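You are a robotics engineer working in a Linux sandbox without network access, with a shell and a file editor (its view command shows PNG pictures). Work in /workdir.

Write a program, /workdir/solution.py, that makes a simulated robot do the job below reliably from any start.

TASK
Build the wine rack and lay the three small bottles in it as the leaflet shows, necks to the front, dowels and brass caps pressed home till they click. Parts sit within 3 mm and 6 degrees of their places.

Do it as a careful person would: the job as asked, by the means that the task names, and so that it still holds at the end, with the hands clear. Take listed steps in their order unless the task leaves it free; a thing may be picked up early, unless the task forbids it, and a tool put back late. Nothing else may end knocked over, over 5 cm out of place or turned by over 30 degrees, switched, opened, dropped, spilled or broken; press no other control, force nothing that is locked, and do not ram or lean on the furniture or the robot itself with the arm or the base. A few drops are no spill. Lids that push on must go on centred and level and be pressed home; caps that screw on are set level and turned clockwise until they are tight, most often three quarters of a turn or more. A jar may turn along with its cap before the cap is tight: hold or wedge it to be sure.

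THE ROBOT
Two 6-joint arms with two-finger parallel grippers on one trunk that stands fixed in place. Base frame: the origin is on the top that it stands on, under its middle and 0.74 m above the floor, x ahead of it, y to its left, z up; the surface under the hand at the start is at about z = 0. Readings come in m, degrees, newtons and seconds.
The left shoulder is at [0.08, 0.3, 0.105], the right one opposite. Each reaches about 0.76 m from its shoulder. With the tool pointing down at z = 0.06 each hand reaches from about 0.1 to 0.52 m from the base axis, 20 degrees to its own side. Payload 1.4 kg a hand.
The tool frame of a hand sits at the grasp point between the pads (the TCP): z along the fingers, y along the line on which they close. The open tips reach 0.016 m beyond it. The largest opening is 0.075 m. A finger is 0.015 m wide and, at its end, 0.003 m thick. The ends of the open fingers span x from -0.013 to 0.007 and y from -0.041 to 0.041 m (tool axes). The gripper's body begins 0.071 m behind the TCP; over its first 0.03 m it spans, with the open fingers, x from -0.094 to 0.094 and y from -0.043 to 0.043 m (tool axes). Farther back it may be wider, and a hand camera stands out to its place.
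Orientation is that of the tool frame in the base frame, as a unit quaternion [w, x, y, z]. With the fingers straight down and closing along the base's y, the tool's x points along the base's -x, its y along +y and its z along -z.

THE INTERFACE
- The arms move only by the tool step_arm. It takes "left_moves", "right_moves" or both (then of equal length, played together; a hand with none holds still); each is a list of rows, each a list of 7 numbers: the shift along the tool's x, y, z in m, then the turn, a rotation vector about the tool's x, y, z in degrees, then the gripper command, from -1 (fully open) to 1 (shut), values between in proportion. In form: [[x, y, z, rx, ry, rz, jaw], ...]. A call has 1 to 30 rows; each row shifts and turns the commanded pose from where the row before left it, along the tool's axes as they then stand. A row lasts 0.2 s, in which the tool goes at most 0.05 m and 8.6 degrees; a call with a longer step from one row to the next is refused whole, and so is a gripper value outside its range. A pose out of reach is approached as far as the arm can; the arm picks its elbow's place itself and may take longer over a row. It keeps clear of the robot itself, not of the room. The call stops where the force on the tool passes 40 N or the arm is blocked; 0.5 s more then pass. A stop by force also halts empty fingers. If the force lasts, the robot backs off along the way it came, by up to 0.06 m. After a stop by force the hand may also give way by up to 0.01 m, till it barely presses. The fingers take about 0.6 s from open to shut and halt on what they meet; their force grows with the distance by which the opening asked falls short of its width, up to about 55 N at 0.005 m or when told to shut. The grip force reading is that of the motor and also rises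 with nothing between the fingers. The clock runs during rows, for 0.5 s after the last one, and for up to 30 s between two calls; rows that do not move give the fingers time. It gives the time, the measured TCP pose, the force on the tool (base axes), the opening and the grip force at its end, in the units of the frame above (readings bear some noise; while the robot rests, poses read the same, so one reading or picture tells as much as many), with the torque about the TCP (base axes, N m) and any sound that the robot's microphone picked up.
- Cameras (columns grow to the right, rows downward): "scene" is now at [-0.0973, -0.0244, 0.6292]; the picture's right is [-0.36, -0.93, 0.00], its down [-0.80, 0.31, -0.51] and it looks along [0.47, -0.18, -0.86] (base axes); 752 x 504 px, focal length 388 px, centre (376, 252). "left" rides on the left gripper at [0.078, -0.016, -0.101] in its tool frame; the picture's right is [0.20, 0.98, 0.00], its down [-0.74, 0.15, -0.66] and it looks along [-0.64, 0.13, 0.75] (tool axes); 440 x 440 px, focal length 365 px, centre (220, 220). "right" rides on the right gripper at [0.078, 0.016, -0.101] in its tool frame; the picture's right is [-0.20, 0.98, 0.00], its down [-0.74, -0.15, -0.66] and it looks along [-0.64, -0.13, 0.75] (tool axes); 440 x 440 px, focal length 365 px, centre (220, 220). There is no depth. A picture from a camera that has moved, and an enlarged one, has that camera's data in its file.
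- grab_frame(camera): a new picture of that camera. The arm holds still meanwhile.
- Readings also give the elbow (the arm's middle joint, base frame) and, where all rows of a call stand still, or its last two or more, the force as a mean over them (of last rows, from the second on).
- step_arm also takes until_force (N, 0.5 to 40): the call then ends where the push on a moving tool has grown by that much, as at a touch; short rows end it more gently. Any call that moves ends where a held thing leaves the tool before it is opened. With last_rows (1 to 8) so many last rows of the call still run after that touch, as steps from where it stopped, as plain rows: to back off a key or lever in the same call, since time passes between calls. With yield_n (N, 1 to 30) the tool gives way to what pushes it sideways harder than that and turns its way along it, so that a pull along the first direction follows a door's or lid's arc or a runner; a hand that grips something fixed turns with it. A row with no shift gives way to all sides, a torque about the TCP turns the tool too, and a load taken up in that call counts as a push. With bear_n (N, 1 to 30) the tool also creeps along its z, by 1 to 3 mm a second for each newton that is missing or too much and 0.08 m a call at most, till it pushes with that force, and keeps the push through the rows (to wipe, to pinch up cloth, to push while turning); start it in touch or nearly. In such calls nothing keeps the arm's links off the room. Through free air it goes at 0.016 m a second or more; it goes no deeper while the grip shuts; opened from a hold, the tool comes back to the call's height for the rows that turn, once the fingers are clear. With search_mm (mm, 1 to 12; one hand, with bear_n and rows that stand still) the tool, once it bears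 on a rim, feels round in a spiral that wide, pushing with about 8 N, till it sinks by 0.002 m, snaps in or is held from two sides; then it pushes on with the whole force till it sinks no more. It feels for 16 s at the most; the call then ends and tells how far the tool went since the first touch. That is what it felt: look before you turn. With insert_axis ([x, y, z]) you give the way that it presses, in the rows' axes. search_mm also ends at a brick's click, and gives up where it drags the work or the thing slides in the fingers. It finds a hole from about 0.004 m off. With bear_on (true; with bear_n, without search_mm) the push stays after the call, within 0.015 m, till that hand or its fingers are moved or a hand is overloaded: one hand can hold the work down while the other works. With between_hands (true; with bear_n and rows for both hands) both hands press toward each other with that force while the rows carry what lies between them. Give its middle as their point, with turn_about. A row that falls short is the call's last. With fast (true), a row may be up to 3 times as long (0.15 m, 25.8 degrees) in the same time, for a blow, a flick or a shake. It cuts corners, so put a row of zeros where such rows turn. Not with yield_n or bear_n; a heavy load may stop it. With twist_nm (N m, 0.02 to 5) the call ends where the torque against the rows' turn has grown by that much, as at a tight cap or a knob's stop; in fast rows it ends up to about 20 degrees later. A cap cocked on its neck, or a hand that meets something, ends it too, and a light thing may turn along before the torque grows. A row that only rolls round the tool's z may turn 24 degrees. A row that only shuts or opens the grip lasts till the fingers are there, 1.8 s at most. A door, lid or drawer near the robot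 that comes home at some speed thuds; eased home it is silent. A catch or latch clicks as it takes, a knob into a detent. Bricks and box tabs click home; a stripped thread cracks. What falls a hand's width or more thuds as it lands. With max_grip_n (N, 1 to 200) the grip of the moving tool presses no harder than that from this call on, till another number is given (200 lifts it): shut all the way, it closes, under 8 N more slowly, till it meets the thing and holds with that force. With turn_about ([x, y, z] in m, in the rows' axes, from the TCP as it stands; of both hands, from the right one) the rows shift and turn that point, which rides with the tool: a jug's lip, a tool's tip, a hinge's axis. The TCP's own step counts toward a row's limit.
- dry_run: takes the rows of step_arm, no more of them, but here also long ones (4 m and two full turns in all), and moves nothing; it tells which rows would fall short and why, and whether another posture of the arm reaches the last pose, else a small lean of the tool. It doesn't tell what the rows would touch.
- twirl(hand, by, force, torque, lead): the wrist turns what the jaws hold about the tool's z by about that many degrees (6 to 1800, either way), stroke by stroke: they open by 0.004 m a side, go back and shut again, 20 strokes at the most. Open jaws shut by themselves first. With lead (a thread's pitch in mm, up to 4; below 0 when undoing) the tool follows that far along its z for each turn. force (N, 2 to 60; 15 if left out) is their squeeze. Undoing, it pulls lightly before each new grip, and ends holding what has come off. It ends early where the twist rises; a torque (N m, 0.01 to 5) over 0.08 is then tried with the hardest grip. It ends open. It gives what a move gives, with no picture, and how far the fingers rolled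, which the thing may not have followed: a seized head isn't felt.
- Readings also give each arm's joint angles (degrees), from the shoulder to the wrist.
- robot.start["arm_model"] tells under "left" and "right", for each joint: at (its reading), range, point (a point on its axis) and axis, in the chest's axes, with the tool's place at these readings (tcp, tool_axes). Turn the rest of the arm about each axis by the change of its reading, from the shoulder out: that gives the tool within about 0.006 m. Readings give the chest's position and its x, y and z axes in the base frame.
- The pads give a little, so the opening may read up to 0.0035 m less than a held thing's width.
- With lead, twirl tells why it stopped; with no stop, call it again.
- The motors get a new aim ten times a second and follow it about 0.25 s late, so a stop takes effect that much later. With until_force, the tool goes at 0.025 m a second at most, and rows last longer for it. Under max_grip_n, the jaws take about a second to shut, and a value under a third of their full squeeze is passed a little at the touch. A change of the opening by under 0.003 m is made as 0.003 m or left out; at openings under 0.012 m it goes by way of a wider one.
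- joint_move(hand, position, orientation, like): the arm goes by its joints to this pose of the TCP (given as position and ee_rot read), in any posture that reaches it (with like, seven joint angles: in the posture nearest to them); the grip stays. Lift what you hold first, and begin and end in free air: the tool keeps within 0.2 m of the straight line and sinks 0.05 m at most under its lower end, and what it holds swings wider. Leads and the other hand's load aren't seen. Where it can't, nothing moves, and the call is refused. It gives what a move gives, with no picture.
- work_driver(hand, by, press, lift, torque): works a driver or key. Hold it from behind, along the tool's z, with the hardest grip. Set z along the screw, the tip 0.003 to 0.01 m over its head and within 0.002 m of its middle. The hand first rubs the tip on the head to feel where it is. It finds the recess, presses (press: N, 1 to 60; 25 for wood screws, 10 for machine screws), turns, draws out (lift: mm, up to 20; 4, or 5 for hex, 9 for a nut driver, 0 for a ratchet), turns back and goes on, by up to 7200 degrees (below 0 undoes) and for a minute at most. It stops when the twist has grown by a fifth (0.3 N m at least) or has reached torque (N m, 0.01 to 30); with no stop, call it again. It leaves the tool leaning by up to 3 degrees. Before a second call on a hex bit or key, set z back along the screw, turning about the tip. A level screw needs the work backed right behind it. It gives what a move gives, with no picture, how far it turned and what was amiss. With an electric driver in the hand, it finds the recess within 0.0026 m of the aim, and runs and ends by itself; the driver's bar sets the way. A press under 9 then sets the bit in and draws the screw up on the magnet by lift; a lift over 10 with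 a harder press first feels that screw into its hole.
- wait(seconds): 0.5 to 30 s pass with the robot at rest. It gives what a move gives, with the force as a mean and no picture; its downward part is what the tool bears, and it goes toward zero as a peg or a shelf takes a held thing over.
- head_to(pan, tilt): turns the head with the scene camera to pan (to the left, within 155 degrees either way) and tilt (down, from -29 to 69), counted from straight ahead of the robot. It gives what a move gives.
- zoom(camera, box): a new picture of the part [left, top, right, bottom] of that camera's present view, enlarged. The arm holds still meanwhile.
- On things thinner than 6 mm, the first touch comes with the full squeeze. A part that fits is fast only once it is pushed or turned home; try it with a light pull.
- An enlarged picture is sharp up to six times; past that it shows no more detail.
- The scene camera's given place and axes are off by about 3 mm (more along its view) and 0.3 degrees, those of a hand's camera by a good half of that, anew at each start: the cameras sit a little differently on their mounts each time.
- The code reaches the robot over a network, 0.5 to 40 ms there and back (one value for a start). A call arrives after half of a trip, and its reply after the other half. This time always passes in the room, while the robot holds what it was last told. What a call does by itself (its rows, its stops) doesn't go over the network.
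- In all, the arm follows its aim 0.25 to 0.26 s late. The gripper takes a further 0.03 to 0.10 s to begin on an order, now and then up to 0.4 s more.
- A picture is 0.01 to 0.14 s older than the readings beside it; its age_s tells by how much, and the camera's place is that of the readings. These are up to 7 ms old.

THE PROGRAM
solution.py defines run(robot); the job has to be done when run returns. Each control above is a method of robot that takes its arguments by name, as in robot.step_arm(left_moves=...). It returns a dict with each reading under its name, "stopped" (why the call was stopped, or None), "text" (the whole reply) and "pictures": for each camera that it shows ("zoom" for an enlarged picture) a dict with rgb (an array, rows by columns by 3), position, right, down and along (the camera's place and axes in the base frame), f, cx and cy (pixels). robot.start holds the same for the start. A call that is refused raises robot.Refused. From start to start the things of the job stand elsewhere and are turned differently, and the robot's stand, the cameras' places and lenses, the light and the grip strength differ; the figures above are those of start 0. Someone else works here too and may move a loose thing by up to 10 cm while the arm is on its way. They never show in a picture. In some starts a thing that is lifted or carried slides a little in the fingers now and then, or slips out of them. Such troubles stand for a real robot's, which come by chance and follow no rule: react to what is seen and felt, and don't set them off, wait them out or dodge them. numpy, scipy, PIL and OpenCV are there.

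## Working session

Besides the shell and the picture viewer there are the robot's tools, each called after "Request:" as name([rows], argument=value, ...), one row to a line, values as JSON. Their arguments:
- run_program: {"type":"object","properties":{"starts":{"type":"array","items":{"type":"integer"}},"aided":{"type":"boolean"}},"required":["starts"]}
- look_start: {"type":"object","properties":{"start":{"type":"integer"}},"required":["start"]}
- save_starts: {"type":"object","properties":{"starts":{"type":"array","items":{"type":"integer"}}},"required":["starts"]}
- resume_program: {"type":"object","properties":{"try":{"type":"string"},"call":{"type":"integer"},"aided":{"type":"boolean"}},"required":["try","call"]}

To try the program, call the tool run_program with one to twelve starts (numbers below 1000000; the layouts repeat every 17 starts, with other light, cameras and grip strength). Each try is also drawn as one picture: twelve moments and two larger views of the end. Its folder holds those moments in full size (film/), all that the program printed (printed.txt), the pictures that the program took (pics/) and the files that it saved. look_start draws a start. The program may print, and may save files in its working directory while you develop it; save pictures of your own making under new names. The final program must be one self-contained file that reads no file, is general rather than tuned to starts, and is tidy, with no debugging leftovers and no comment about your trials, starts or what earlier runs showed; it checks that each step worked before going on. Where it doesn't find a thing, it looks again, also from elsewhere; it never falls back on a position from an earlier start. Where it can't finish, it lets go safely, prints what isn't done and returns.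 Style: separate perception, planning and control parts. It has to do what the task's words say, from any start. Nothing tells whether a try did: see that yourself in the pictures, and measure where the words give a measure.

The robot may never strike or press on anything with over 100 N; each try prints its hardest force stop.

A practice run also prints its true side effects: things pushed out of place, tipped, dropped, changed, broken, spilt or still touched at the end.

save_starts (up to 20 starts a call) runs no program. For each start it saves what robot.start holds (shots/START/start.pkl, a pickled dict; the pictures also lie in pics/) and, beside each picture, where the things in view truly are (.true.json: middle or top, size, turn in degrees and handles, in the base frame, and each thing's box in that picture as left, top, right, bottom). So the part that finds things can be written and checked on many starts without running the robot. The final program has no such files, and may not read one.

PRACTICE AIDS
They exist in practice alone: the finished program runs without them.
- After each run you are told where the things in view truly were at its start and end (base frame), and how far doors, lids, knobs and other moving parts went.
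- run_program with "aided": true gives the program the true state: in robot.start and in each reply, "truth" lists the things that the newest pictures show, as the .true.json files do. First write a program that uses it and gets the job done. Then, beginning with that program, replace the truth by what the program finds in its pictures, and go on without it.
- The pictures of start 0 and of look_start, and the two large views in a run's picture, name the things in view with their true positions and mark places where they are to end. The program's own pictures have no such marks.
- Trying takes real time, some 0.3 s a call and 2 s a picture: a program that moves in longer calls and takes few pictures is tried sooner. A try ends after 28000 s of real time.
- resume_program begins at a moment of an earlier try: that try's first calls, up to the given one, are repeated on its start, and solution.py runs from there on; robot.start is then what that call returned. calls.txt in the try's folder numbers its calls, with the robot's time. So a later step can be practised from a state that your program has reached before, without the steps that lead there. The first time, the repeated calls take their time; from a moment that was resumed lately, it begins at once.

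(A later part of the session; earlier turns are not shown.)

```bash
cd /workdir && cat src/60_plan*
```

```text
# ======================================================================================
# Planning: free room, grasps, routes by way of resting places, and ways through the air
# ======================================================================================

def sheet(low, high, step=12):
    """Points all over the faces of a box given in mm."""
    X = np.array(list(product(*(np.linspace(a, b, int((b - a) / step) + 2) for a, b in zip(low, high)))))
    return X[((X == low) | (X == high)).any(1)] * MM


FINGER_SKIN = np.concatenate([FINGERS[1].skin, FINGERS[-1].skin])
FINGER_SIDES = np.repeat([EY, -EY], len(FINGER_SKIN) // 2, 0)
FINGER_TIPS = FINGER_SKIN[:, 2] > -30 * MM
PALM_SKIN = np.concatenate([sheet((-97, -42, -85), (7, 42, -54)), sheet((-72, -28, -150), (-16, 28, -85), 20)])
BALL = unit(sheet((-1, -1, -1), (1, 1, 1), 0.9))
LENS = {hand: np.array([83, -16 * s, -108]) * MM for hand, s in SIDE.items()}
HAND_SKIN = {hand: np.concatenate([PALM_SKIN, lens + 23 * MM * BALL, line_samples(lens * (0, 1, 1), lens, 10 * MM)[0],
                                   np.array([-44, 0, -166]) * MM + 42 * MM * BALL]) for hand, lens in LENS.items()}


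def finger_skin(gap):
    return FINGER_SKIN + FINGER_SIDES * gap / 2


class Relief:
    """The heights of all things over a millimetre grid, widened by several margins."""
    CORNER, SIZE, MARGINS = np.array([-0.35, -0.95]), (1200, 1600), (1, 3, 6, 12)

    def __init__(self, bench, without=()):
        pieces = []
        for part in bench.known():
            if part not in without and part.state != "held":
                pieces += self.pieces(part.shape, part.pose)
        for s in SIDE.values():
            pieces += self.pieces(Shape(cylinders=[(0.04, 0, 0.14)]), shift(0.06, 0.3 * s))
        pieces += chain(self.pieces(Shape(cylinders=[(0.05, 0, 0.9)]), np.eye(4)), self.pieces(ARM_PLATES, np.eye(4)))
        heights = np.pad(np.zeros(np.array(self.SIZE) - 200, np.int16), 100, constant_values=900)
        for X in sorted(pieces, key=lambda X: X[:, 2].max()):
            outline = cv2.convexHull(self.cells(X)[:, ::-1].astype(np.int32))
            cv2.fillConvexPoly(heights, outline, int(round(X[:, 2].max() / MM)))
        self.maps = [cv2.dilate(heights, cv2.getStructuringElement(cv2.MORPH_ELLIPSE, (2 * r + 1,) * 2)) for r in self.MARGINS]
        self.lowest = cv2.erode(heights, np.ones((13, 13), np.uint8))

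    @staticmethod
    def pieces(shape, T):
        for low, high in shape.boxes:
            axis = np.argmax((high - low) * np.abs(T[2, :3]) * np.sqrt(1 - T[2, :3] ** 2 + 1e-9))
            cuts = np.linspace(low[axis], high[axis], int((high - low)[axis] * abs(T[2, axis]) / (4 * MM) * (abs(T[2, axis]) < 0.99)) + 2)
            for span in zip(cuts, cuts[1:]):
                yield apply(T, list(product(*(span if k == axis else (low[k], high[k]) for k in range(3)))))
        for radius, *ends in shape.cylinders:
            yield apply(T, np.concatenate([circle_samples((0, 0, z), radius, 4 * MM)[0] for z in ends]))

    def cells(self, X):
        return np.clip((X[..., :2] - self.CORNER) / MM + 0.5, 0, np.array(self.SIZE) - 1).astype(int)

    def over(self, X, margin):
        """How far the lowest of these points is above things that are widened by the margin (mm)."""
        return (X[:, 2] - self.maps[self.MARGINS.index(margin)][tuple(self.cells(X).T)] * MM).min()

    def flat(self, X):
        """The height of the level top that carries all these points with room to spare, or None."""
        cells = tuple(self.cells(X).T)
        return self.lowest[cells].min() * MM if self.maps[-1][cells].max() <= self.lowest[cells].min() + 1 else None


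class Grasp:
    """A tool pose in a part's frame, the width it holds, and how poor it is for carrying and for fitting."""

    def __init__(self, tool, width, cost, risk=0.0):
        self.tool, self.width, self.cost, self.risk = tool, width * MM, cost, risk


def finger_reach(lean, way):
    """How far the fingers' ends reach from the TCP in a direction of the frame that they lean in."""
    return (apply(tool_turn(0, lean * DEG), FINGER_SKIN[FINGER_TIPS]) @ way).max()


def side_grasp(height, radius, lean, cost, risk):
    """Takes a round part from its side, with the fingers ending short of what it lies on."""
    way = np.sign(lean) * EX
    depth = min(radius - 0.8, 9) * MM - finger_reach(lean, way)
    return Grasp(shift(*(depth * way + height * MM * EZ)) @ tool_turn(0, lean * DEG), 2 * radius, cost, risk)


def rail_grasps(kind):
    """Takes a rail across its width from its top, or by the middle of its section from the other three sides."""
    boxes, found = SHAPES[kind].boxes / MM, []
    middle, far = {"top back rail": (34, 74), "top neck rail": (24, 61), "low neck rail": (0, 61), "low back rail": (0, 74)}[kind]
    for x, cost in dict([(-101, 3), (101, 3), (-far, 1.5), (far, 2), (-middle, 0), (middle, 0)]).items():
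        height = boxes[(boxes[:, 0, 0] < x + 6) & (boxes[:, 1, 0] > x - 6), 1, 2].max()
        for roll, lean in product((0, 90, 180, -90), (-15, 0, 10, 20, 30, 40)):
            depth = (1 if roll else height / 2 - 2.5) * MM - finger_reach(lean, -EZ)
            tool = shift(x * MM, 0, height / 2 * MM) @ turn(EX, -roll * DEG) @ shift(z=-depth) @ tool_turn(0, lean * DEG)
            found.append(Grasp(tool, height if roll % 180 else 24, cost + ((lean - 15) / 25) ** 2, np.inf if cost == 3 else 0))
    return found


@cache
def grasps(kind):
    if kind in RAILS:
        return rail_grasps(kind)
    if kind in BOTTLES:
        return [side_grasp(72, 26, side * 90 + lean, ((lean - 12) / 25) ** 2, 0) for side in (1, -1) for lean in (-15, 0, 12, 24, 36, 48)]
    radius, holds = {"dowel": (5.9, [(38, 5.9), (24, 5.9), (10, 5.9)]), "post": (12, [(40, 12), (68, 6), (25, 12)]), "cap": (10.3, [(8, 10.3)])}[kind]
    found = []
    for lean in (-30, -15, 0, 15, 25, 35, 45):
        height = {"dowel": 37 * MM, "post": 45 * MM, "cap": 2.5 * MM + finger_reach(lean, -EZ)}[kind]
        found.append(Grasp(shift(z=height) @ tool_turn(0, lean * DEG), 2 * radius, 0.3 * (lean / 30) ** 2, ((lean - 15) / 20) ** 2))
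    for rank, (height, radius) in enumerate(holds):
        found += [side_grasp(height, radius, lean, 0.5 + 0.3 * rank, 12) for lean in (-105, -90, -70, -52, -46, -40, 58, 64, 75, 90, 110)]
    if kind == "dowel":
        for side, (lean, aside) in product((1, -1), ((0, 0), (0, 3.5), (0, -7), (-15, -3), (25, 0))):
            across = turn(EY, np.pi / 2) @ shift(-24 * MM, side * aside * MM) @ tool_turn(side * np.pi / 2, lean * DEG)
            back = (finger_reach(lean, -EZ) - 5.1 * MM) / np.cos(lean * DEG)
            found.append(Grasp(across @ shift(z=-back), 48, 0.8 + abs(aside) / 6 + abs(lean) / 40, np.inf))
    return found


def variants(kind, T):
    """The poses that look the same as T."""
    if not isinstance(SHAPES[kind], Turned):
        return [T, T @ turn(EZ, np.pi)]
    poses = []
    for S in [T] + [T @ shift(z=SHAPES[kind].length) @ turn(EX, np.pi)] * (kind == "dowel"):
        if abs(S[2, 2]) < 0.85:
            poses += [S @ turn(EZ, bearing(S[2]) + a + b) for a in (0, np.pi) for b in np.array([0, -12, 12]) * DEG]
        elif S[2, 2] > 0:
            poses += [S @ turn(EZ, a - bearing(S[:, 0])) for a in np.arange(0, 360, 15) * DEG]
    return poses


def cramped_spot(point):
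    """Whether a point is too near the robot for fine work."""
    return point[0] < 0.14 or np.hypot(point[0] - 0.06, abs(point[1]) - 0.3) < 0.16


def drag_course(start, target):
    """The plinth's poses on its way to a target: it is shifted first and then turned."""
    moved = shift(*target[:3, 3] - start[:3, 3]) @ start
    return [blend(start, moved, k) for k in (0, 0.5)] + [blend(moved, target, k) for k in np.linspace(0, 1, 9)]


class Hold:
    """One way to have a part at a pose in a hand: the tool's pose there, and the room left beside each finger.

    Beside a ledge, the hand comes down till it is that much short, and rakes the part aside by its sidestep.
    """

    def __init__(self, hand, grasp, pose, slack, cost, sidestep=0.0, ledge=0.0):
        self.hand, self.grasp, self.pose, self.slack, self.cost = hand, grasp, pose, slack, cost
        self.tool, self.opening = pose @ grasp.tool, min(grasp.width + 2 * slack, FULL_GAP)
        self.sidestep, self.ledge = sidestep, ledge


class Planner:
    """Plans for one part on the bench as it is known now."""
    HOVER, TIP = 45 * MM, 58 * DEG

    def __init__(self, bench, part=None, without=()):
        self.bench, self.part, self.without, self.relief = bench, part, without, Relief(bench, [part, *without])
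        self.kind = part.kind if part else None

    def angles(self, hand, T, room=3 * DEG):
        angles = self.bench.linkages[hand].solve(T, 0)
        return angles if joint_room(angles) > room else None

    def own_room(self, hand, angles, gap):
        """How far the hand keeps from where the robot would stop it for coming too near to itself."""
        T, (_, shoulder, elbow, *_), _ = forward(hand, angles)
        X = apply(T, np.r_[finger_skin(gap)[::3], PALM_SKIN[::2], [LENS[hand]]])
        share = np.clip((X - shoulder) @ (elbow - shoulder) / norm(elbow - shoulder) ** 2, 0, 1)
        rooms = [norm(X - shoulder - share[:, None] * (elbow - shoulder)).min() - 0.06, (152 * DEG - angles[2]) * 0.25,
                 ARM_PLATES.distance(X).min() - 0.018, np.hypot(X[:, 0], X[:, 1]).min() - 0.07]
        return min(rooms + [shape.distance(apply(S, X)).min() - 0.04 for shape, S in self.others[hand] if norm(apply(S, T[:3, 3])) < 0.5])

    @cached_property
    def others(self):
        bodies = {hand: linkage.body(PARKED[hand])[2:] for hand, linkage in self.bench.linkages.items()}
        return {hand: [(shape, inv(T)) for shape, T in bodies[other]] for hand, other in zip(SIDE, reversed(SIDE))}

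    def postures(self, hand, grasp, poses):
        """The poses at which the arm can hold the part so, and hover over it, each with its cost and angles; the best first."""
        found, most_roll = [], 0.87 if self.kind in RAILS else 0.3
        for P in poses:
            T = P @ grasp.tool
            low = self.angles(hand, T) if T[2, 2] < -0.35 and abs(T[2, 1]) < most_roll else None
            high = None if low is None else self.angles(hand, above(T, self.HOVER), 1.5 * DEG)
            if high is not None and high[2] > 24 * DEG:
                cramp = max(14 * DEG - min(joint_room(low), joint_room(high) + 3 * DEG), 0) / (9 * DEG)
                stretch = max(50 * DEG - high[2], 0) / (20 * DEG)
                span = (norm(T[:2, 3] - (0.06, 0.3 * SIDE[hand])) - 0.29) / 0.22
                wrist = 0.2 * low[5] ** 2 + 0.6 * (low[4] - np.pi / 2) ** 2 + min(20 * T[2, 1] ** 2, 2)
                found.append((cramp ** 2 + stretch ** 2 + span ** 2 + wrist + 0.3 * (hand == "left"), P, low))
        return sorted(found, key=lambda entry: entry[0])

    def finger_room(self, T, width):
        """The room to leave beside each finger at T and the cost of its tightness, or None."""
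        for slack, margin, cost in ((9, 6, 0), (7, 3, 0.4), (4.5, 3, 1), (4, 1, 2.5), (2.5, 1, 5)):
            fingers = apply(T, finger_skin(width + 2 * slack * MM))
            if self.relief.over(fingers[FINGER_TIPS], margin) > -1.5 * MM and self.relief.over(fingers[~FINGER_TIPS], 3) > 2 * MM:
                return slack * MM, cost
        return None

    def hold(self, hand, grasp, poses, sidesteps=(0.0,)):
        """The best hold with this grasp among the poses, or None."""
        best = None
        for (cost, P, angles), sidestep in product(self.postures(hand, grasp, poses), sidesteps):
            if best and best.cost <= cost:
                break
            T = P @ grasp.tool @ shift(y=sidestep)
            body = apply(T, HAND_SKIN[hand])
            if self.relief.over(body, 6) < 3 * MM or not (room := self.finger_room(T, grasp.width)):
                continue
            slack, ledge = room[0], 0.0
            cost += room[1] + float(self.relief.over(body, 12) < 8 * MM) + 1.5 * (body[:, 0].min() < 0.077)
            if sidestep:
                tips = apply(P @ grasp.tool, finger_skin(grasp.width + 2 * slack)[FINGER_TIPS])
                ledge, cost = max(-self.relief.over(tips, 1), 0), cost + 4
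                raking = tips[FINGER_SIDES[FINGER_TIPS, 1] * sidestep < 0]
                if raking[:, 2].min() + ledge > apply(P, grasp.tool[:3, 3] * EZ)[2] + min(grasp.width / 2, self.part.shape.radius) - 2 * MM:
                    continue
            if not best or cost < best.cost:
                room = self.own_room(hand, angles, grasp.width + 2 * slack)
                cost += (max(8 * MM - room, 0) / (6 * MM)) ** 2
                if room > -6 * MM and (not best or cost < best.cost):
                    best = Hold(hand, grasp, P, slack, cost, sidestep, ledge)
        return best

    def holds(self, T, sidesteps=(0.0,)):
        """The best hold of the part at T for each hand and grasp that has one."""
        poses = variants(self.kind, T)
        found = {key: self.hold(*key, poses, sidesteps) for key in product(SIDE, grasps(self.kind))}
        return {key: hold for key, hold in found.items() if hold}

    def picks(self, T):
        """The holds by which the part can be taken from where it lies at T."""
        rolls = self.kind in ("dowel", "post", "cap") and T[2, 2] < 0.85
        return self.holds(T, np.array((0, 6, -6, 11, -11) if rolls else (0,)) * MM)

    def stances(self):
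        """The turns in which the part can be set down, the handiest first."""
        if self.kind in RAILS:
            return [turn(EX, np.pi / 2 * round(roll_of(self.part.pose) / (np.pi / 2)))]
        return [np.eye(4)] * (self.kind not in BOTTLES) + [turn(EY, np.pi / 2)]

    def resting_places(self, near, stance, count, keep_out=()):
        """Poses in which the part can be set down so turned on a free level top, spread out round a point."""
        shape, found, upright = self.part.shape, [], stance[2, 2] > 0.99
        if not isinstance(shape, Turned):
            yaws = np.arange(0, 180 if upright else 360, 30)
        else:
            yaws = np.arange(0, 1 if upright else 180 if self.kind == "dowel" else 360, 45)
        turns = [turn(EZ, yaw * DEG) @ grounded(shape, stance) for yaw in yaws]
        spots = np.array(list(filterfalse(cramped_spot, product(np.arange(0.15, 0.47, 0.015), np.arange(-0.52, 0.42, 0.015)))))
        spots = spots[np.argsort(norm(spots - near[:2]))]
        for centre, radius in keep_out:
            spots = spots[norm(spots - centre[:2]) > radius + shape.reach * (len(turns) > 1)]
        while len(spots) and count:
            heights = [self.relief.flat(apply(shift(*spots[0]) @ S, shape.skin[::3])) for S in turns]
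            poses = [shift(*spots[0], z) @ S for S, z in zip(turns, heights) if z is not None and z < 17 * MM]
            spots = spots[norm(spots - spots[0]) > (0.055 if poses else 0)]
            found, count = found + poses, count - bool(poses)
        return found

    def tipping_places(self):
        """Poses on an edge from which an overturned rail falls a quarter turn toward its foot."""
        stance = self.stances()[0]
        tipped = stance @ turn(EX, -np.sign(roll_of(stance) + 1e-6) * self.TIP)
        return self.resting_places(self.part.middle, tipped, 14, [(self.bench.plinth.middle, 0.05)])

    def route(self, goals, fitting, avoid=()):
        """The first move of the best way to one of the goal poses: the holds at its start and end, and whether it is the last."""
        def moves(starts, ends, risky):
            return [(starts[key].cost + hold.cost + key[1].cost + (key[1].risk if risky else 0), starts[key], hold)
                    for key, hold in ends.items() if key in starts]

        def least(entries):
            return min(entries, key=lambda entry: entry[0], default=(np.inf, None, None, False))

        first = self.picks(self.part.pose)
        if not first or not goals:
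            return least([])
        for key, hold in first.items():
            hold.cost += sum(2 * (tried == key) + 0.8 * (tried[0] == key[0]) for tried in avoid)
        lasts = [self.holds(T) for T in goals]
        best = least([(*move, True) for ends in lasts for move in moves(first, ends, fitting)])
        between, step = (self.part.middle + goals[0][:3, 3]) / 2, 4.5
        stages = []
        for rank, stance in enumerate(self.stances()):
            if best[0] < (step + 1.5) * (1 + rank * bool(stages)):
                continue
            stands = stance[2, 2] > 0.99 and self.kind not in RAILS
            for holds in map(self.holds, self.resting_places(between, stance, 12 if stands else 6)):
                rest = least([move for ends in lasts for move in moves(holds, ends, fitting)])[0]
                rest = min([rest] + [least(moves(holds, onward, False))[0] + step + left for onward, left in stages])
                best = least([best] + [(cost + step + rest, start, end, False) for cost, start, end in moves(first, holds, False)])
                if stands:
                    stages.append((holds, rest))
        return best

    def nudge(self):
        """A push on the end of a lying part that slides it lengthwise to where it can be taken.

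        Gives the hold of the shut fingers before the push, the shifts of their way, and the pose in which it should leave the part.
        """
        shape, crowded, found = self.part.shape, Planner(self.bench, None, self.without), []
        along = EX if self.kind in RAILS else EZ
        spine = shape.middle * (1 - along) + np.outer(np.linspace(shape.low @ along, shape.high @ along, 25), along)
        spine, floor = apply(self.part.pose, spine), apply(self.part.pose, shape.skin)[:, 2].min()
        for (tail, head), length in product((spine[[0, -1]], spine[[-1, 0]]), (22 * MM, 40 * MM)):
            axis = unit((head - tail) * (1, 1, 0))
            T = shift(*length * axis) @ self.part.pose
            if self.relief.over(spine + length * axis, 3) < 2 * MM or not self.picks(T):
                continue
            for hand, lean, run_up in product(SIDE, (-30, -15, 0, 15, 30, 45), (11 * MM, 18 * MM)):
                tips = Grasp(shift(z=(2.5 + abs(lean) / 10) * MM) @ tool_turn(0, lean * DEG) @ shift(z=-15.7 * MM), 0, 0)
                spot, shifts = (*(tail - run_up * axis)[:2], floor), [(run_up - 5 * MM) * axis, length * axis]
                start = crowded.hold(hand, tips, [level(*spot, yaw) for yaw in np.arange(0, 360, 15) * DEG])
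                if start and (end := self.hold(hand, tips, [shift(*sum(shifts)) @ start.pose])):
                    found.append((start.cost + end.cost + 100 * run_up + 50 * length, start, shifts, T))
        return min(found, key=lambda entry: entry[0])[1:] if found else None

    def outlook(self, hand, point):
        """The angles at which a hand's camera looks at a point from close by, or None."""
        azimuth = bearing(point[:2] - (0.06, 0.3 * SIDE[hand]))
        for swing, lean in product((0, 40, -40), (15, 35, -15)):
            angles = self.angles(hand, self.clear_of_all(hand, shift(*point) @ tool_turn(azimuth + swing * DEG, lean * DEG)), 8 * DEG)
            if angles is not None and angles[2] > 24 * DEG and self.own_room(hand, angles, FULL_GAP) > 5 * MM:
                return angles
        return None

    def handle(self, course):
        """The hold on a fitted part by which the plinth can be dragged farthest along a course."""
        def cost(hold):
            reached = [self.angles(hold.hand, T @ inv(course[0]) @ hold.tool, 8 * DEG) is not None for T in course]
            return hold.cost + 8 * abs(hold.tool[2, 0]) + 30 * abs(hold.grasp.tool[0, 3]) + 3 * np.sum(~np.cumprod(reached, dtype=bool))

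        choices = product(SIDE, grasps(self.kind), variants(self.kind, self.part.pose))
        holds = [self.hold(hand, grasp, [T]) for hand, grasp, T in choices if grasp.risk < 2]
        return min(filter(None, holds), key=cost, default=None)

    def purchase(self):
        """The best hold for pressing on the part where it is."""
        return min(self.holds(self.part.pose).values(), key=lambda hold: hold.cost + hold.grasp.cost + hold.grasp.risk, default=None)

    def free(self, hand, path, gap, load, margin, height, room):
        """Whether the hand and its load keep that high above all things, and that much room from the robot, along a path of angles."""
        skin = np.concatenate([finger_skin(gap)[::2], HAND_SKIN[hand], load])
        for a, b in zip(path, path[1:]):
            for angles in np.linspace(a, b, int(np.abs(b - a).max() / (2.5 * DEG)) + 2)[1:]:
                T = self.bench.linkages[hand].at(angles)
                if self.relief.over(apply(T, skin), margin) < height or self.own_room(hand, angles, gap) < room:
                    return False
        return True

    def clear_of_all(self, hand, T):
        """T, raised as far as the empty hand needs."""
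        skin = np.concatenate([finger_skin(FULL_GAP), HAND_SKIN[hand]])
        return above(T, max(30 * MM - self.relief.over(apply(T, skin), 12), 0))

    def climb(self, hand, angles, gap, load):
        """Angles of poses ever higher above this one; the tool leans outward where it has to."""
        T, steps, lean = self.bench.linkages[hand].at(angles), [angles], 0
        across = np.cross(T[:3, 3] - (0.06, 0.3 * SIDE[hand], T[2, 3]), EZ)
        while len(steps) < 9 and lean < 50 * DEG:
            higher = self.angles(hand, pose(rot(unit(across), lean) @ T[:3, :3], T[:3, 3] + 0.025 * len(steps) * EZ))
            if higher is None or higher[2] < 25 * DEG:
                lean += 6 * DEG
            elif lean and not self.free(hand, [steps[-1], higher], gap, load, 3, 2 * MM, -5 * MM):
                break
            else:
                steps.append(higher)
        return steps

    def way(self, hand, start, goal, gap, load=np.zeros((0, 3))):
        """Legs of angles from start to goal: up, across and down; None if there is no free way."""
        ups, downs = (self.climb(hand, angles, gap, load) for angles in (start, goal))
        for limits in ((12, 14 * MM, 3 * MM), (6, 6 * MM, 0), (3, 1 * MM, -10 * MM)):
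            for i, j in sorted(product(range(len(ups)), range(len(downs))), key=lambda pair: sum(pair) + 0.1 * np.ptp(pair)):
                for via in ([], [0.5 * (ups[i] + downs[j]) + np.array([0, -10, -8, 8, 0, 0]) * DEG]):
                    across = [ups[i], *via, downs[j]]
                    if min(map(joint_room, across[1:-1]), default=1) > 0 and self.free(hand, [ups[i], *across], gap, load, *limits):
                        return [leg for leg in (ups[1:i + 1], across[1:], downs[:j][::-1]) if leg]
        return None
```

```bash
cd /workdir && cat src/70_arm.py src/75_eyes.py
```

```text
# ======================================================================================
# Control: one arm, with its joints' friction and play made up for
# ======================================================================================

class Missed(Exception):
    """A step did not go as it should have."""


def eased(count):
    """Shares of a way for count rows, gentle at both ends."""
    speed = np.minimum(np.minimum(np.arange(count) + 0.6, np.arange(count)[::-1] + 0.4), 2.6)
    return np.cumsum(speed) / speed.sum()


def jaw_for(gap):
    return float(np.clip(1 - 2 * gap / FULL_GAP, -1, 1))


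class Arm:
    """Moves one arm through link angles; the command leads each joint by what its friction and play take."""
    STIFFNESS = np.array([80, 80, 80, 10, 10, 10])
    PLAY = np.array([0.2, 0.04, 0.04, 0.06, 0.1, 0.1]) * DEG
    STRAIN = np.array([1, 1, 1, 1.5, 1.5, 1.5]) * DEG
    SLACK = np.array([0.08, 0.08, 0.08, 0.12, 0.12, 0.15]) * DEG

    def __init__(self, robot, hand, linkage):
        self.robot, self.hand, self.linkage = robot, hand, linkage
        self.jaw, self.squeeze, self.clicked = -1.0, 200, False
        self.load, self.width, self.weight = None, 0.0, 0.0
        self.bias, self.way, self.stiction = np.zeros(6), np.zeros(6), np.array([0.47, 0.55, 0.55, 0.5, 0.62, 0.7]) * DEG
        self.read(robot.start)
        self.command, self.anchored = self.motors.copy(), False

    @property
    def angles(self):
        return self.linkage.angles

    @property
    def tool(self):
        return self.linkage.pose

    def read(self, reply, before=None):
        w, *xyz = reply[self.hand + "_ee_rot"]
        self.gap, self.motors = reply[self.hand + "_finger_gap"], np.delete(reply[self.hand + "_joint angles"], 2) * DEG
        self.clicked |= any(line.startswith("heard") and ("snap" in line or "click" in line) for line in reply["text"].splitlines())
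        self.sense(pose(Rotation.from_quat([*xyz, w]).as_matrix(), reply[self.hand + "_position"]), before)

    def sense(self, reading, before=None):
        """Takes the joints from a reading of the tool's pose; within their play the links stay where they were before."""
        angles = inverse(self.hand, reading)
        self.reading, self.motors = reading, self.motors if angles is None else angles
        before = next(a for a in (before, self.angles, self.motors) if a is not None)
        self.linkage.update(np.clip(before, self.motors - self.PLAY, self.motors + self.PLAY), self.gap)

    def effects(self, points, angles):
        """How points that ride with the tool (three rows each) and then its turn follow the joints."""
        T, joints, axes = forward(self.hand, angles)
        return np.concatenate([np.cross(axes, p - joints).T for p in apply(T, points)] + [axes.T])

    def give(self, point, wrench, angles):
        """By how much the commands must lead the joints for a force through a point of the tool and a torque (room axes)."""
        return self.effects([point], angles).T @ wrench / self.STIFFNESS

    def lags(self, angles):
        """How far the commands lead the motors to carry the load, and how much farther to move them."""
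        droop = self.give(np.zeros(3), self.weight * np.eye(6)[2], angles)
        return self.bias + droop, self.stiction + 0.12 * np.abs(weight_torques(self.hand, angles) / self.STIFFNESS - droop)

    def anchor(self):
        """Sets the robot's own commanded pose, which the rows build on, to the one kept here."""
        T = forward(self.hand, self.command)[0]
        *xyz, w = Rotation.from_matrix(T[:3, :3]).as_quat()
        try:
            self.read(self.robot.joint_move(hand=self.hand, position=T[:3, 3].tolist(), orientation=[w, *xyz],
                                            like=np.insert(self.command / DEG, 2, 0).tolist()))
            self.anchored = True
        except self.robot.Refused:
            self.anchored = False

    def send(self, commands, jaws=None, before=None, **options):
        """Plays joint commands as rows."""
        if not self.anchored:
            self.anchor()
        rows, last = [], self.command
        for command, jaw in zip(commands, np.broadcast_to(self.jaw if jaws is None else jaws, len(commands))):
            command = np.clip(command, JOINT_LOW - DEG, JOINT_HIGH + DEG)
            for count in range(1, 200):
                poses = [forward(self.hand, last + (command - last) * k / count)[0] for k in range(count + 1)]
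                steps = np.array([untwist(inv(A) @ B) for A, B in zip(poses, poses[1:])])
                if norm(steps[:, :3]).max() < 0.049 and norm(steps[:, 3:]).max() < 8.5 * DEG:
                    break
            rows += [([*step[:3], *step[3:] / DEG, float(jaw)], last + (command - last) * (k + 1) / count)
                     for k, step in enumerate(steps)]
            last = command
        for first in range(0, len(rows), 30):
            batch = rows[first:first + 30]
            reply = self.robot.step_arm(**{self.hand + "_moves": [row for row, _ in batch]}, max_grip_n=self.squeeze, **options)
            self.command, self.jaw = batch[-1][1], batch[-1][0][6]
            self.read(reply, before)
            if reply["stopped"] or "out of reach" in reply["text"]:
                self.command, self.anchored = self.motors + self.lags(self.angles)[0], False
                self.way = np.zeros(6)
                raise Missed(reply["stopped"] or "the arm fell short")

    def lead(self, path):
        """The commands that take the links along a path of angles; a joint that goes a little farther keeps its lead."""
        commands, command, links = [], self.command.copy(), self.angles.copy()
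        span, (droop, friction) = np.abs(np.array(path) - links).max(0), self.lags(links)
        taut = (span < 4 * DEG) & (self.way * (command - self.motors - droop) > friction - 0.5 * DEG)
        for target in path:
            error, (droop, friction) = target - links, self.lags(target)
            onward = error * self.way > 0
            moving = (np.abs(error) > self.SLACK) | onward
            self.way = np.where(moving, np.sign(error), self.way)
            fresh = target + droop + self.way * (friction + self.PLAY - 0.08 * DEG * (span < 0.8 * DEG))
            command = np.where(onward & taut, command + error, np.where(moving, fresh, command))
            links = np.where(moving, target, links)
            commands.append(command)
        return commands

    def follow(self, path, rest=1, jaw=None, free=True):
        """Follows a path of link angles; in free air the joints that moved show their lag."""
        start, motors, commands = self.angles, self.motors, self.lead(path)
        self.send(commands + commands[-1:] * rest, jaw, path[-5] if len(path) > 5 else start)
        if free:
            droop, friction = self.lags(self.angles)
            if np.abs(self.command - self.motors - droop - self.way * friction).max() > 1.2 * DEG:
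                self.send(commands[-1:], jaw, self.angles)
            surplus = self.command - self.motors - droop - self.way * friction
            moved = (np.abs(self.motors - motors) > 0.5 * DEG) & (np.abs(path[-1] - path[len(path) // 2 - 1]) > 0.3 * DEG)
            self.bias += 0.2 * moved * np.clip(surplus, -0.6 * DEG, 0.6 * DEG)
            self.stiction += 0.08 * moved * self.way * np.clip(surplus, -0.4 * DEG, 0.4 * DEG)

    def sweep(self, legs, pace=1.0, **options):
        """Goes along legs, each a list of link angles, straight in the joints and slowing between the legs."""
        path = [self.angles]
        for leg in legs:
            corners = np.array([path[-1], *leg])
            fine = np.concatenate([np.linspace(a, b, 4, endpoint=False) for a, b in zip(corners, corners[1:])] + [corners[-1:]])
            way = [forward(self.hand, angles)[0] for angles in fine]
            steps = np.array([untwist(inv(A) @ B) for A, B in zip(way, way[1:])])
            rows = np.r_[0, np.cumsum(np.maximum(norm(steps[:, :3]) / 0.04, norm(steps[:, 3:]) / (7 * DEG)) / pace + 1e-6)]
            shares = eased(int(rows[-1] + min(rows[-1] + 1, 3)))
            path += list(np.transpose([np.interp(shares * rows[-1], rows, joint) for joint in fine.T]))
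        self.follow(path[1:], **options)

    def reach(self, T):
        angles = self.linkage.solve(T)
        if joint_room(angles) < -1.5 * DEG:
            raise Missed("a pose is out of reach")
        return angles

    def straight(self, T, speed):
        """The link angles, row by row, of a straight way to the tool pose T."""
        start = self.tool
        step = untwist(inv(start) @ T)
        rows = max(norm(step[:3]), 0.15 * norm(step[3:]), 0.35 * np.abs(self.reach(T) - self.angles)[:3].max()) / (0.2 * speed)
        return [self.reach(blend(start, T, k)) for k in eased(int(rows + min(rows + 1, 2)))]

    def glide(self, T, speed=0.06, **options):
        self.follow(self.straight(T, speed), **options)

    def arrive(self, T, within, free=True):
        """Glides to T, and makes up for what is then missing, with less and less claim, unless something holds it back."""
        for attempt in range(6):
            error = untwist(inv(self.tool) @ T)
            if max(norm(error[:3]), 0.05 * norm(error[3:])) < within + 0.3 * MM * attempt:
                break
            droop, friction = self.lags(self.angles)
            if attempt and (np.abs(self.command - self.motors - droop) > friction + self.STRAIN).any():
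                break
            self.glide(T, free=free and not attempt)

    def aim(self, T, points, within, landing=True, tries=5):
        """Trims the joints, the wrist's above all, till the points are right above their places at T.

        For a landing they are to be where the shoulder alone would lower them to these; gives its turn for that.
        """
        for attempt in range(tries + 1):
            error, G = self.reach(T) - self.angles, self.effects(points, self.angles)
            heights = np.zeros(len(G), bool)
            heights[2:-3:3] = True
            down = G[:, 1] / G[heights, 1].mean() if landing else heights
            across = G - np.outer(down, G[heights].mean(0))
            across *= np.r_[np.tile([1, 1, 0.5], len(points)), [0.02] * 3][:, None]
            left = (across @ error).reshape(-1, 3)
            off = norm(left[:-1]).max()
            if off < within and norm(left[-1]) < 0.02 * 2 * DEG or attempt == tries:
                return (G[heights] @ error).mean() / G[heights, 1].mean(), off
            effort = np.array([0.2, 10, 0.35, 0.02, 0.02, 0.005]) * np.where(error * self.way < 0, 1.5, 1)
            change = np.linalg.lstsq(np.r_[across, np.diag(effort)], np.r_[left.ravel(), np.zeros(6)], rcond=None)[0]
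            change[np.abs(change) < self.SLACK] = 0
            if change.any():
                self.follow([self.angles + change])

    def land(self, drop, depth):
        """Lowers the tool by this turn of the shoulder, then goes straight on by that depth."""
        touch = self.angles + drop * np.eye(6)[1]
        deep = self.reach(shift(z=-depth) @ self.linkage.at(touch))
        extra = np.eye(6)[1] * 0.3 * DEG
        self.follow([*np.linspace(self.angles, touch + extra, 4)[1:], *np.linspace(touch + extra, deep + extra, 4)], free=False)

    def push(self, T, point, force, rows=4):
        """Heads for T and presses down through a point of the tool, as the joints' springs need it."""
        give, (droop, friction) = self.give(point, -force * np.eye(6)[2], self.angles), self.lags(self.angles)
        goal = self.reach(T) + droop + give + friction * np.eye(6)[1]
        self.way = np.zeros(6)
        self.send([*np.linspace(self.command, goal, rows + 1)[1:], goal])

    def haul(self, T, point, wrench, speed):
        """Goes straight to T against a drag that takes this force through a point of the tool and this torque."""
        path = self.straight(T, speed)
        commands = [command + self.give(point, wrench, angles) for command, angles in zip(self.lead(path), path)]
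        self.way = np.zeros(6)
        self.send([*np.linspace(self.command, commands[0], 4)[1:], *commands[1:], commands[-1]])

    def relax(self):
        """Stops pushing on anything."""
        still, self.way = self.motors + self.lags(self.angles)[0], np.zeros(6)
        self.send([(self.command + still) / 2, still])

    def open(self, gap):
        self.send([self.command] * 3, jaw_for(gap))

    def close(self, force):
        self.squeeze = force
        self.send([self.command] * 3, 1.0)


# ======================================================================================
# Perception: taking the pictures
# ======================================================================================

class Eyes:
    """Takes pictures with the three cameras and feeds them to the bench."""
    HEAD = {"pan": -12, "tilt": 55}

    def __init__(self, robot, bench, arms):
        self.robot, self.bench, self.arms, self.lenses = robot, bench, arms, {}
        for hand, arm in arms.items():
            view = View.of(robot.start["pictures"][hand])
            bench.cameras[hand].local, self.lenses[hand] = inv(arm.reading) @ view.T, view
            bench.accept(bench.match(view, hand, arm.linkage.fingers, arm.linkage.fingers))
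        robot.head_to(**self.HEAD)

    def picture(self, camera, box=None):
        if box is None:
            view = self.lenses[camera] = View.of(self.robot.grab_frame(camera=camera)["pictures"][camera])
        else:
            view = View.of(self.robot.zoom(camera=camera, box=[int(edge) for edge in box])["pictures"]["zoom"])
        if camera in self.arms:
            self.arms[camera].sense(view.T @ inv(self.bench.cameras[camera].local))
        else:
            self.bench.cameras[camera].local = view.T
        return view

    def box(self, camera, points, margin):
        """The part of a camera's view that takes in these points with a margin round them, or None for all of it."""
        lens, P = self.lenses[camera], apply(inv(self.bench.cameras[camera].pose), points)
        uv = lens.pixels(P)
        share = max(((np.ptp(uv, axis=0) + 2 * margin * lens.f / P[:, 2].mean()) / lens.size).max(), 1 / 6)
        size = np.round(lens.size * share)
        low = np.clip(np.round((uv.min(0) + uv.max(0) - size) / 2), 0, lens.size - size)
        return (*low, *(low + size)) if share < 0.8 else None

    def shot(self, camera, points=None):
        """A picture, a close one if points are given."""
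        return self.picture(camera, None if points is None else self.box(camera, np.reshape(points, (-1, 3)), 25 * MM))

    def mosaic(self):
        """One sharp picture of the whole work area from the scene camera."""
        view = self.picture("scene")
        uv = view.pixels(apply(inv(view.T), list(product(*WORK_AREA.T, (0, 0.09)))))
        whole, size = view.crop(uv, 4).scaled(1000), np.array([94, 63]) * min(round(view.f / 131), 8)
        low, high = np.clip([uv.min(0) + 8, uv.max(0) - 8], 0, view.size).astype(int)
        starts = [np.linspace(a, max(b - step, a), -((a - b) // step)).astype(int) for a, b, step in zip(low, high, size)]
        for corner in product(*starts):
            whole.paste(self.picture("scene", (*corner, *(corner + size))))
        return whole
```

```bash
cd /workdir && cat src/80_skills.py
```

```text
# ======================================================================================
# Control: picking, carrying, fitting and dragging, each checked by look or feel
# ======================================================================================

class Skills:
    """What the hands can do with the parts."""

    def __init__(self, robot, bench):
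        self.bench = bench
        self.arms = {hand: Arm(robot, hand, bench.linkages[hand]) for hand in SIDE}
        self.eyes = Eyes(robot, bench, self.arms)

    def travel(self, arm, angles, gap=None):
        """Takes an arm through free air to these angles, with the other one parked."""
        for other in self.arms.values():
            if other is not arm and np.abs(other.angles - PARKED[other.hand]).max() > 5 * DEG:
                self.go(other, PARKED[other.hand])
        self.go(arm, angles, gap)

    def go(self, arm, angles, gap=None):
        load = np.zeros((0, 3)) if arm.load is None else apply(arm.load.offset, arm.load.shape.skin)
        legs = Planner(self.bench).way(arm.hand, arm.angles, angles, max(arm.gap, gap or 0), load)
        if legs is None:
            raise Missed("no free way")
        arm.anchor()
        arm.sweep(legs, jaw=None if gap is None else jaw_for(gap))
        self.feel(arm)

    def feel(self, arm):
        """Checks that the fingers still hold their load."""
        if arm.load and abs(arm.gap - arm.width) > 3 * MM:
            part, arm.load, arm.weight = arm.load, None, 0.0
            self.bench.lose(part)
            raise Missed(f"the {part.kind} slipped out")

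    def see(self, camera, parts=(), points=None, slide=None):
        """Takes in a picture, in which a load may have slid; it has to show these parts near where they were thought to be."""
        view = self.eyes.shot(camera, points)
        if camera in self.arms and self.arms[camera].load:
            self.feel(self.arms[camera])
            self.bench.refit(view, camera, self.arms[camera].load)
        support = self.bench.look(view, camera, slide)
        for part in parts:
            if support.get(part, 1) < SEEN:
                support[part] = self.bench.refit(view, camera, part)
                self.expect(part, support[part] > SEEN)
        return support

    def expect(self, part, there):
        if not there:
            self.bench.refute(part)
            raise Missed(f"the {part.kind} is not where it was")

    def inspect(self, part):
        """Looks at a part with both hands' cameras, to tell whether it is there and at what height."""
        part.doubt(spread(3, 4), shift(*part.middle))
        looks = []
        for hand, arm in self.arms.items():
            if (angles := Planner(self.bench).outlook(hand, part.middle)) is not None:
                self.travel(arm, angles)
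                looks.append(self.see(hand, [part]))
        looks.append(self.see("scene", points=apply(part.pose, part.shape.skin)))
        best = max((support[part] for support in looks if part in support), default=1)
        self.expect(part, best > 0.55 and not self.bench.overlaps(part))

    def nudge(self, part, start, shifts, T):
        """Pushes a lying part to about T with the shut fingers."""
        arm = self.arms[start.hand]
        self.travel(arm, arm.reach(above(start.tool, Planner.HOVER)), 0)
        self.see(arm.hand, [part])
        arm.arrive(start.tool, 1.2 * MM)
        for way in np.cumsum(shifts, 0):
            arm.glide(shift(*way) @ start.tool, 0.015, free=False)
        arm.glide(shift(*way - 0.5 * shifts[0]) @ above(start.tool, 3 * MM), 0.03)
        self.rise(arm)
        self.bench.set_down(part, T, shifts=5, yaw=4)
        self.see(arm.hand, [part])

    def grip(self, part, hold):
        """Closes a hand on a part."""
        part.reframe(hold.pose)
        arm, grasp = self.arms[hold.hand], hold.grasp.tool
        self.travel(arm, arm.reach(above(hold.tool, Planner.HOVER)), hold.opening)
        self.see(arm.hand, [part])
        if hold.slack < 6 * MM or hold.sidestep:
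            tips = np.array([(0, 0, 15 * MM)])
            clear = max(apply(part.pose, part.shape.skin)[:, 2].max() + 6 * MM - apply(part.pose @ grasp, tips)[0, 2], 10 * MM)
            arm.glide(above(part.pose @ grasp, min(clear, Planner.HOVER)))
            self.see(arm.hand, [part])
            arm.aim(part.pose @ grasp, tips, 1 * MM, False, 3)
        goal = part.pose @ grasp @ shift(y=hold.sidestep)
        if hold.sidestep:
            arm.arrive(above(part.pose @ grasp, hold.ledge - 1 * MM), 1.2 * MM, False)
            arm.glide(above(goal, hold.ledge - 1.5 * MM), 0.012, free=False)
        arm.arrive(goal, 1.5 * MM, not hold.sidestep)
        if norm(arm.tool[:3, 3] - goal[:3, 3]) > 4 * MM:
            raise Missed(f"the fingers did not get down to the {part.kind}")
        arm.close(200)
        if not -4.5 * MM < arm.gap - hold.grasp.width < 2.5 * MM:
            arm.open(hold.opening)
            self.bench.refute(part)
            raise Missed(f"the fingers missed the {part.kind}")
        off = untwist(inv(arm.tool) @ goal) * (1, 0, 1, 0, 1, 0)
        part.attach(arm.linkage, arm.tool @ twist(off) @ inv(grasp), spread([0.6, 0.3, 0.5], [0.7, 1.5, 1]), arm.tool)
        arm.load, arm.width = part, arm.gap
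        return arm

    def pick(self, part, hold):
        arm = self.grip(part, hold)
        self.bench.vacate(part)
        part.state, arm.weight = "held", BOTTLE_WEIGHT * (part.kind in BOTTLES)
        self.rise(arm)
        self.see(arm.hand)
        return arm

    def bring(self, arm, goals, height, shown=()):
        """Carries the load to that height above the best of the goal poses, where a look has to show some parts; gives the hold."""
        part = arm.load
        for _ in range(3):
            before, planner = part.offset, Planner(self.bench, part)
            grasp = Grasp(inv(before), arm.width / MM + 1.5, 0)
            hold = planner.hold(arm.hand, grasp, [T for goal in goals for T in variants(part.kind, goal)])
            if hold is None:
                raise Missed(f"the {part.kind} cannot be set down as it is held")
            self.travel(arm, arm.reach(above(hold.tool, max(height, Planner.HOVER))))
            self.see(arm.hand, shown)
            if norm(apply(before, part.shape.skin) - apply(part.offset, part.shape.skin)).max() < 6 * MM:
                break
        return hold

    def release(self, arm, opening):
        """Opens the fingers on the load; gives its pose."""
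        arm.weight = 0.0
        arm.relax()
        part, T = arm.load, arm.load.pose
        arm.open(opening)
        part.attach(None, T, spread(2, 2))
        part.state, arm.load = "loose" if part.state == "held" else part.state, None
        return T

    def rise(self, arm):
        for height in (Planner.HOVER, 0.6 * Planner.HOVER, 0.3 * Planner.HOVER):
            if joint_room(arm.linkage.solve(above(arm.tool, height))) > 0:
                return arm.glide(above(arm.tool, height), 0.08)

    def lower(self, arm, T, give):
        """Lowers the load till it rests at T."""
        for _ in range(3):
            arm.glide(above(T, -give) @ inv(arm.load.offset), 0.02, free=False)
            if arm.load.pose[2, 3] < T[2, 3] + 0.7 * MM:
                break

    def put_down(self, arm, goals):
        """Sets the load down at one of these poses."""
        part, hold = arm.load, self.bring(arm, goals, 0)
        arm.glide(above(hold.pose, 5 * MM) @ inv(part.offset))
        self.lower(arm, hold.pose, 0.8 * MM)
        self.release(arm, hold.opening)
        tipped = abs(arm.tool[2, 1]) > 0.5
        self.bench.set_down(part, hold.pose, shifts=5 if tipped else 2)
        if tipped:
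            arm.glide(arm.tool @ shift(z=-30 * MM), 0.04, free=False)
        self.rise(arm)
        self.see(arm.hand, [part])

    def unload(self, arm):
        """Lowers the load onto whatever is below it, and lets it go there."""
        part, hand = arm.load, np.r_[finger_skin(arm.gap), HAND_SKIN[arm.hand]]
        room = Planner(self.bench, part).relief.over(np.r_[apply(part.pose, part.shape.skin), apply(arm.tool, hand)], 1)
        with suppress(Missed):
            arm.glide(above(arm.tool, -max(room, 0)), 0.04, free=False)
        self.release(arm, arm.gap + 10 * MM)
        self.bench.lose(part)
        self.rise(arm)

    def entry(self, place, spin):
        """The pose in which a part just meets the plinth's hole or its pegs' tops."""
        home = self.bench.plinth.pose @ place.local @ spin
        if not place.pegs:
            return above(home, 12 * MM)
        tops = np.array([apply(peg.part.pose, peg.part.shape.length * EZ) for peg in place.pegs])
        swing = wrap(bearing(tops[1] - tops[0]) - bearing(home[:3, 0]), np.pi) if len(tops) > 1 else 0
        return pose(rot(EZ, swing) @ home[:3, :3], tops.mean(0))

    def fit(self, arm, place):
        """Puts the load in its place in the rack."""
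        part, plinth = arm.load, self.bench.plinth
        home = plinth.pose @ place.local
        rise = 14 * MM if part.kind in BOTTLES else self.entry(place, np.eye(4))[2, 3] - home[2, 3]
        hold = self.bring(arm, [home], rise + 15 * MM, [plinth, part])
        spin = inv(home) @ hold.pose
        if part.kind in BOTTLES:
            self.lay(arm, place, spin)
        else:
            self.thread(arm, place, spin)
        self.bench.fill(place, part)
        with self.letting_go(arm, place, hold):
            self.seat(arm, place, spin)

    def mend(self, place, hold):
        """Sets a part right that sits poorly in its place."""
        arm = self.grip(place.part, hold)
        with self.letting_go(arm, place, hold):
            self.true_up(arm, place)
            self.seat(arm, place, self.spin(place))

    @contextmanager
    def letting_go(self, arm, place, hold):
        """Leaves the load in the rack, come what may, and looks how it sits."""
        part = arm.load
        try:
            yield
        finally:
            if arm.load:
                self.bench.leave(place, self.release(arm, hold.opening))
                self.rise(arm)
        self.see(arm.hand, [part, self.bench.plinth])

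    def spin(self, place):
        """The turn that takes a place's frame to the one in which its part is held."""
        home = self.bench.plinth.pose @ place.local
        if place.kind in RAILS:
            return turn(EZ, np.pi * (home[:3, 0] @ place.part.pose[:3, 0] < 0))
        return turn(EZ, bearing((inv(home) @ place.part.pose)[:3, 0]))

    def true_up(self, arm, place):
        """Moves a part that is in its place within its play, till it is square."""
        for _ in range(2):
            self.see(arm.hand, [place.part])
            home = self.bench.plinth.pose @ place.local @ self.spin(place)
            home[2, 3] = place.part.pose[2, 3] + 2 * MM * (place.kind in BOTTLES)
            arm.arrive(home @ inv(place.part.offset), 0.6 * MM, False)

    def lay(self, arm, place, spin):
        """Lines a bottle up just above its notches."""
        part, plinth = arm.load, self.bench.plinth
        ends = apply(part.offset, [(0, 0, 35 * MM), (0, 0, 155 * MM)])
        arm.glide(above(plinth.pose @ place.local @ spin, 12 * MM) @ inv(part.offset), 0.04)
        self.see(arm.hand, [part])
        self.see("scene", points=apply(part.pose, part.shape.skin))
        arm.glide(above(plinth.pose @ place.local @ spin, 5 * MM) @ inv(part.offset), 0.04)
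        arm.aim(plinth.pose @ place.local @ spin @ inv(part.offset), ends, 1 * MM, False, 3)

    def thread(self, arm, place, spin):
        """Gets the load's holes over their pegs, or a dowel into its hole."""
        def tool(height):
            return shift(*aside) @ above(self.entry(place, spin), height) @ inv(part.offset)

        def depth():
            return self.entry(place, spin)[2, 3] - apply(part.pose, place.mouths)[:, 2].max()

        part = arm.load
        for attempt in range(8):
            aside = 1.0 * MM * (attempt > 1) * rot(EZ, 2.4 * attempt) @ EX
            arm.glide(tool(6 * MM), 0.05)
            if depth() > -3 * MM:
                arm.glide(tool(7 * MM), 0.05)
            if attempt % 2 == 0:
                spots = apply(self.entry(place, spin), np.r_[place.mouths - 10 * MM * EZ, place.mouths + 25 * MM * EZ])
                self.see(arm.hand, [part, *(peg.part for peg in place.pegs)], spots)
                self.see("scene", points=spots)
            drop, _ = arm.aim(tool(-0.5 * MM), apply(part.offset, place.mouths), 0.6 * MM)
            arm.land(drop, 5.5 * MM)
            for force in (3, 7):
                if 1 * MM < depth() < 4.5 * MM:
                    arm.push(above(arm.tool, -3 * MM), part.offset[:3, 3], force)
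            if depth() > 4.5 * MM:
                return
            if len(place.mouths) == 1 and depth() < 2 * MM:
                support, top = (place.pegs[0].part, place.pegs[0].part.shape.length) if place.pegs else (self.bench.plinth, 16 * MM)
                self.bench.touch(part, place.mouths[0], support, top - 0.5 * MM)
            arm.glide(above(arm.tool, 5 * MM))
        raise Missed(f"the {part.kind} does not go in")

    def seat(self, arm, place, spin):
        """Slides the load down, and presses it home if it is to click."""
        part, home = arm.load, self.bench.plinth.pose @ place.local @ spin
        if part.kind in BOTTLES:
            return self.lower(arm, home, 1.5 * MM)
        if place.kind in ("post", "cap") or place.pegs and not place.mends:
            entry = self.entry(place, spin)
            home = above(entry, home[2, 3] - entry[2, 3])
        tool, foot, arm.clicked = home @ inv(part.offset), part.offset[:3, 3], part.clicked
        if not place.clicks:
            arm.glide(above(tool, -0.5 * MM), 0.04, free=False)
        for force in (5, 11, 17, 24, 31) if place.clicks else (2, 5, 9):
            if arm.clicked if place.clicks else part.pose[2, 3] - home[2, 3] < 1.2 * MM:
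                break
            arm.push(tool, foot, force)
        part.clicked = arm.clicked

    def drag(self, place, hold, target):
        """Drags the plinth to a level pose by a rail that is on it, or only to its middle by a dowel, about which it swivels."""
        plinth, arm = self.bench.plinth, self.grip(place.part, hold)
        with self.letting_go(arm, place, hold):
            for _ in range(12):
                start, pivot = plinth.pose, place.part.pose[:3, 3] if place.clicks else plinth.pose[:3, 3]
                way, swing = (target - start)[:3, 3] * (1, 1, 0), wrap(bearing(target[:3, 0]) - bearing(start[:3, 0]))
                if norm(way) < 8 * MM and abs(swing) < 3 * DEG or norm(way) < 20 * MM and place.clicks:
                    break
                swing = np.clip(swing, -24 * DEG, 24 * DEG) * (norm(way) < 25 * MM)
                way *= min(1, 0.05 / norm(way))
                effort = DRAG / np.hypot(norm(way), DRAG_RADIUS * swing)
                held, goal = inv(arm.tool) @ start, shift(*way) @ start @ turn(EZ, swing * (not place.clicks))
                wrench = np.r_[effort * way, 0, 0, effort * DRAG_RADIUS ** 2 * swing * (not place.clicks)]
                arm.haul(goal @ inv(held), apply(inv(arm.tool), pivot), wrench, 0.05)
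                arm.relax()
                self.feel(arm)
                lever, now = pivot - start[:3, 3], arm.tool @ held
                now = about(now[:3, 3] + lever, np.cross(lever, way)[2] / (DRAG_RADIUS ** 2 + lever @ lever)) @ now
                plinth.attach(None, level(*now[:2, 3], 0, bearing(now[:3, 0])), spread([4, 4, 0.1], [0.03, 0.03, 3]))
                for part in self.bench.known():
                    if part.parent is plinth:
                        part.doubt(spread(0.3, 1))
                self.see("scene", [plinth], apply(plinth.pose, plinth.shape.skin), [plinth])
            self.true_up(arm, place)
```

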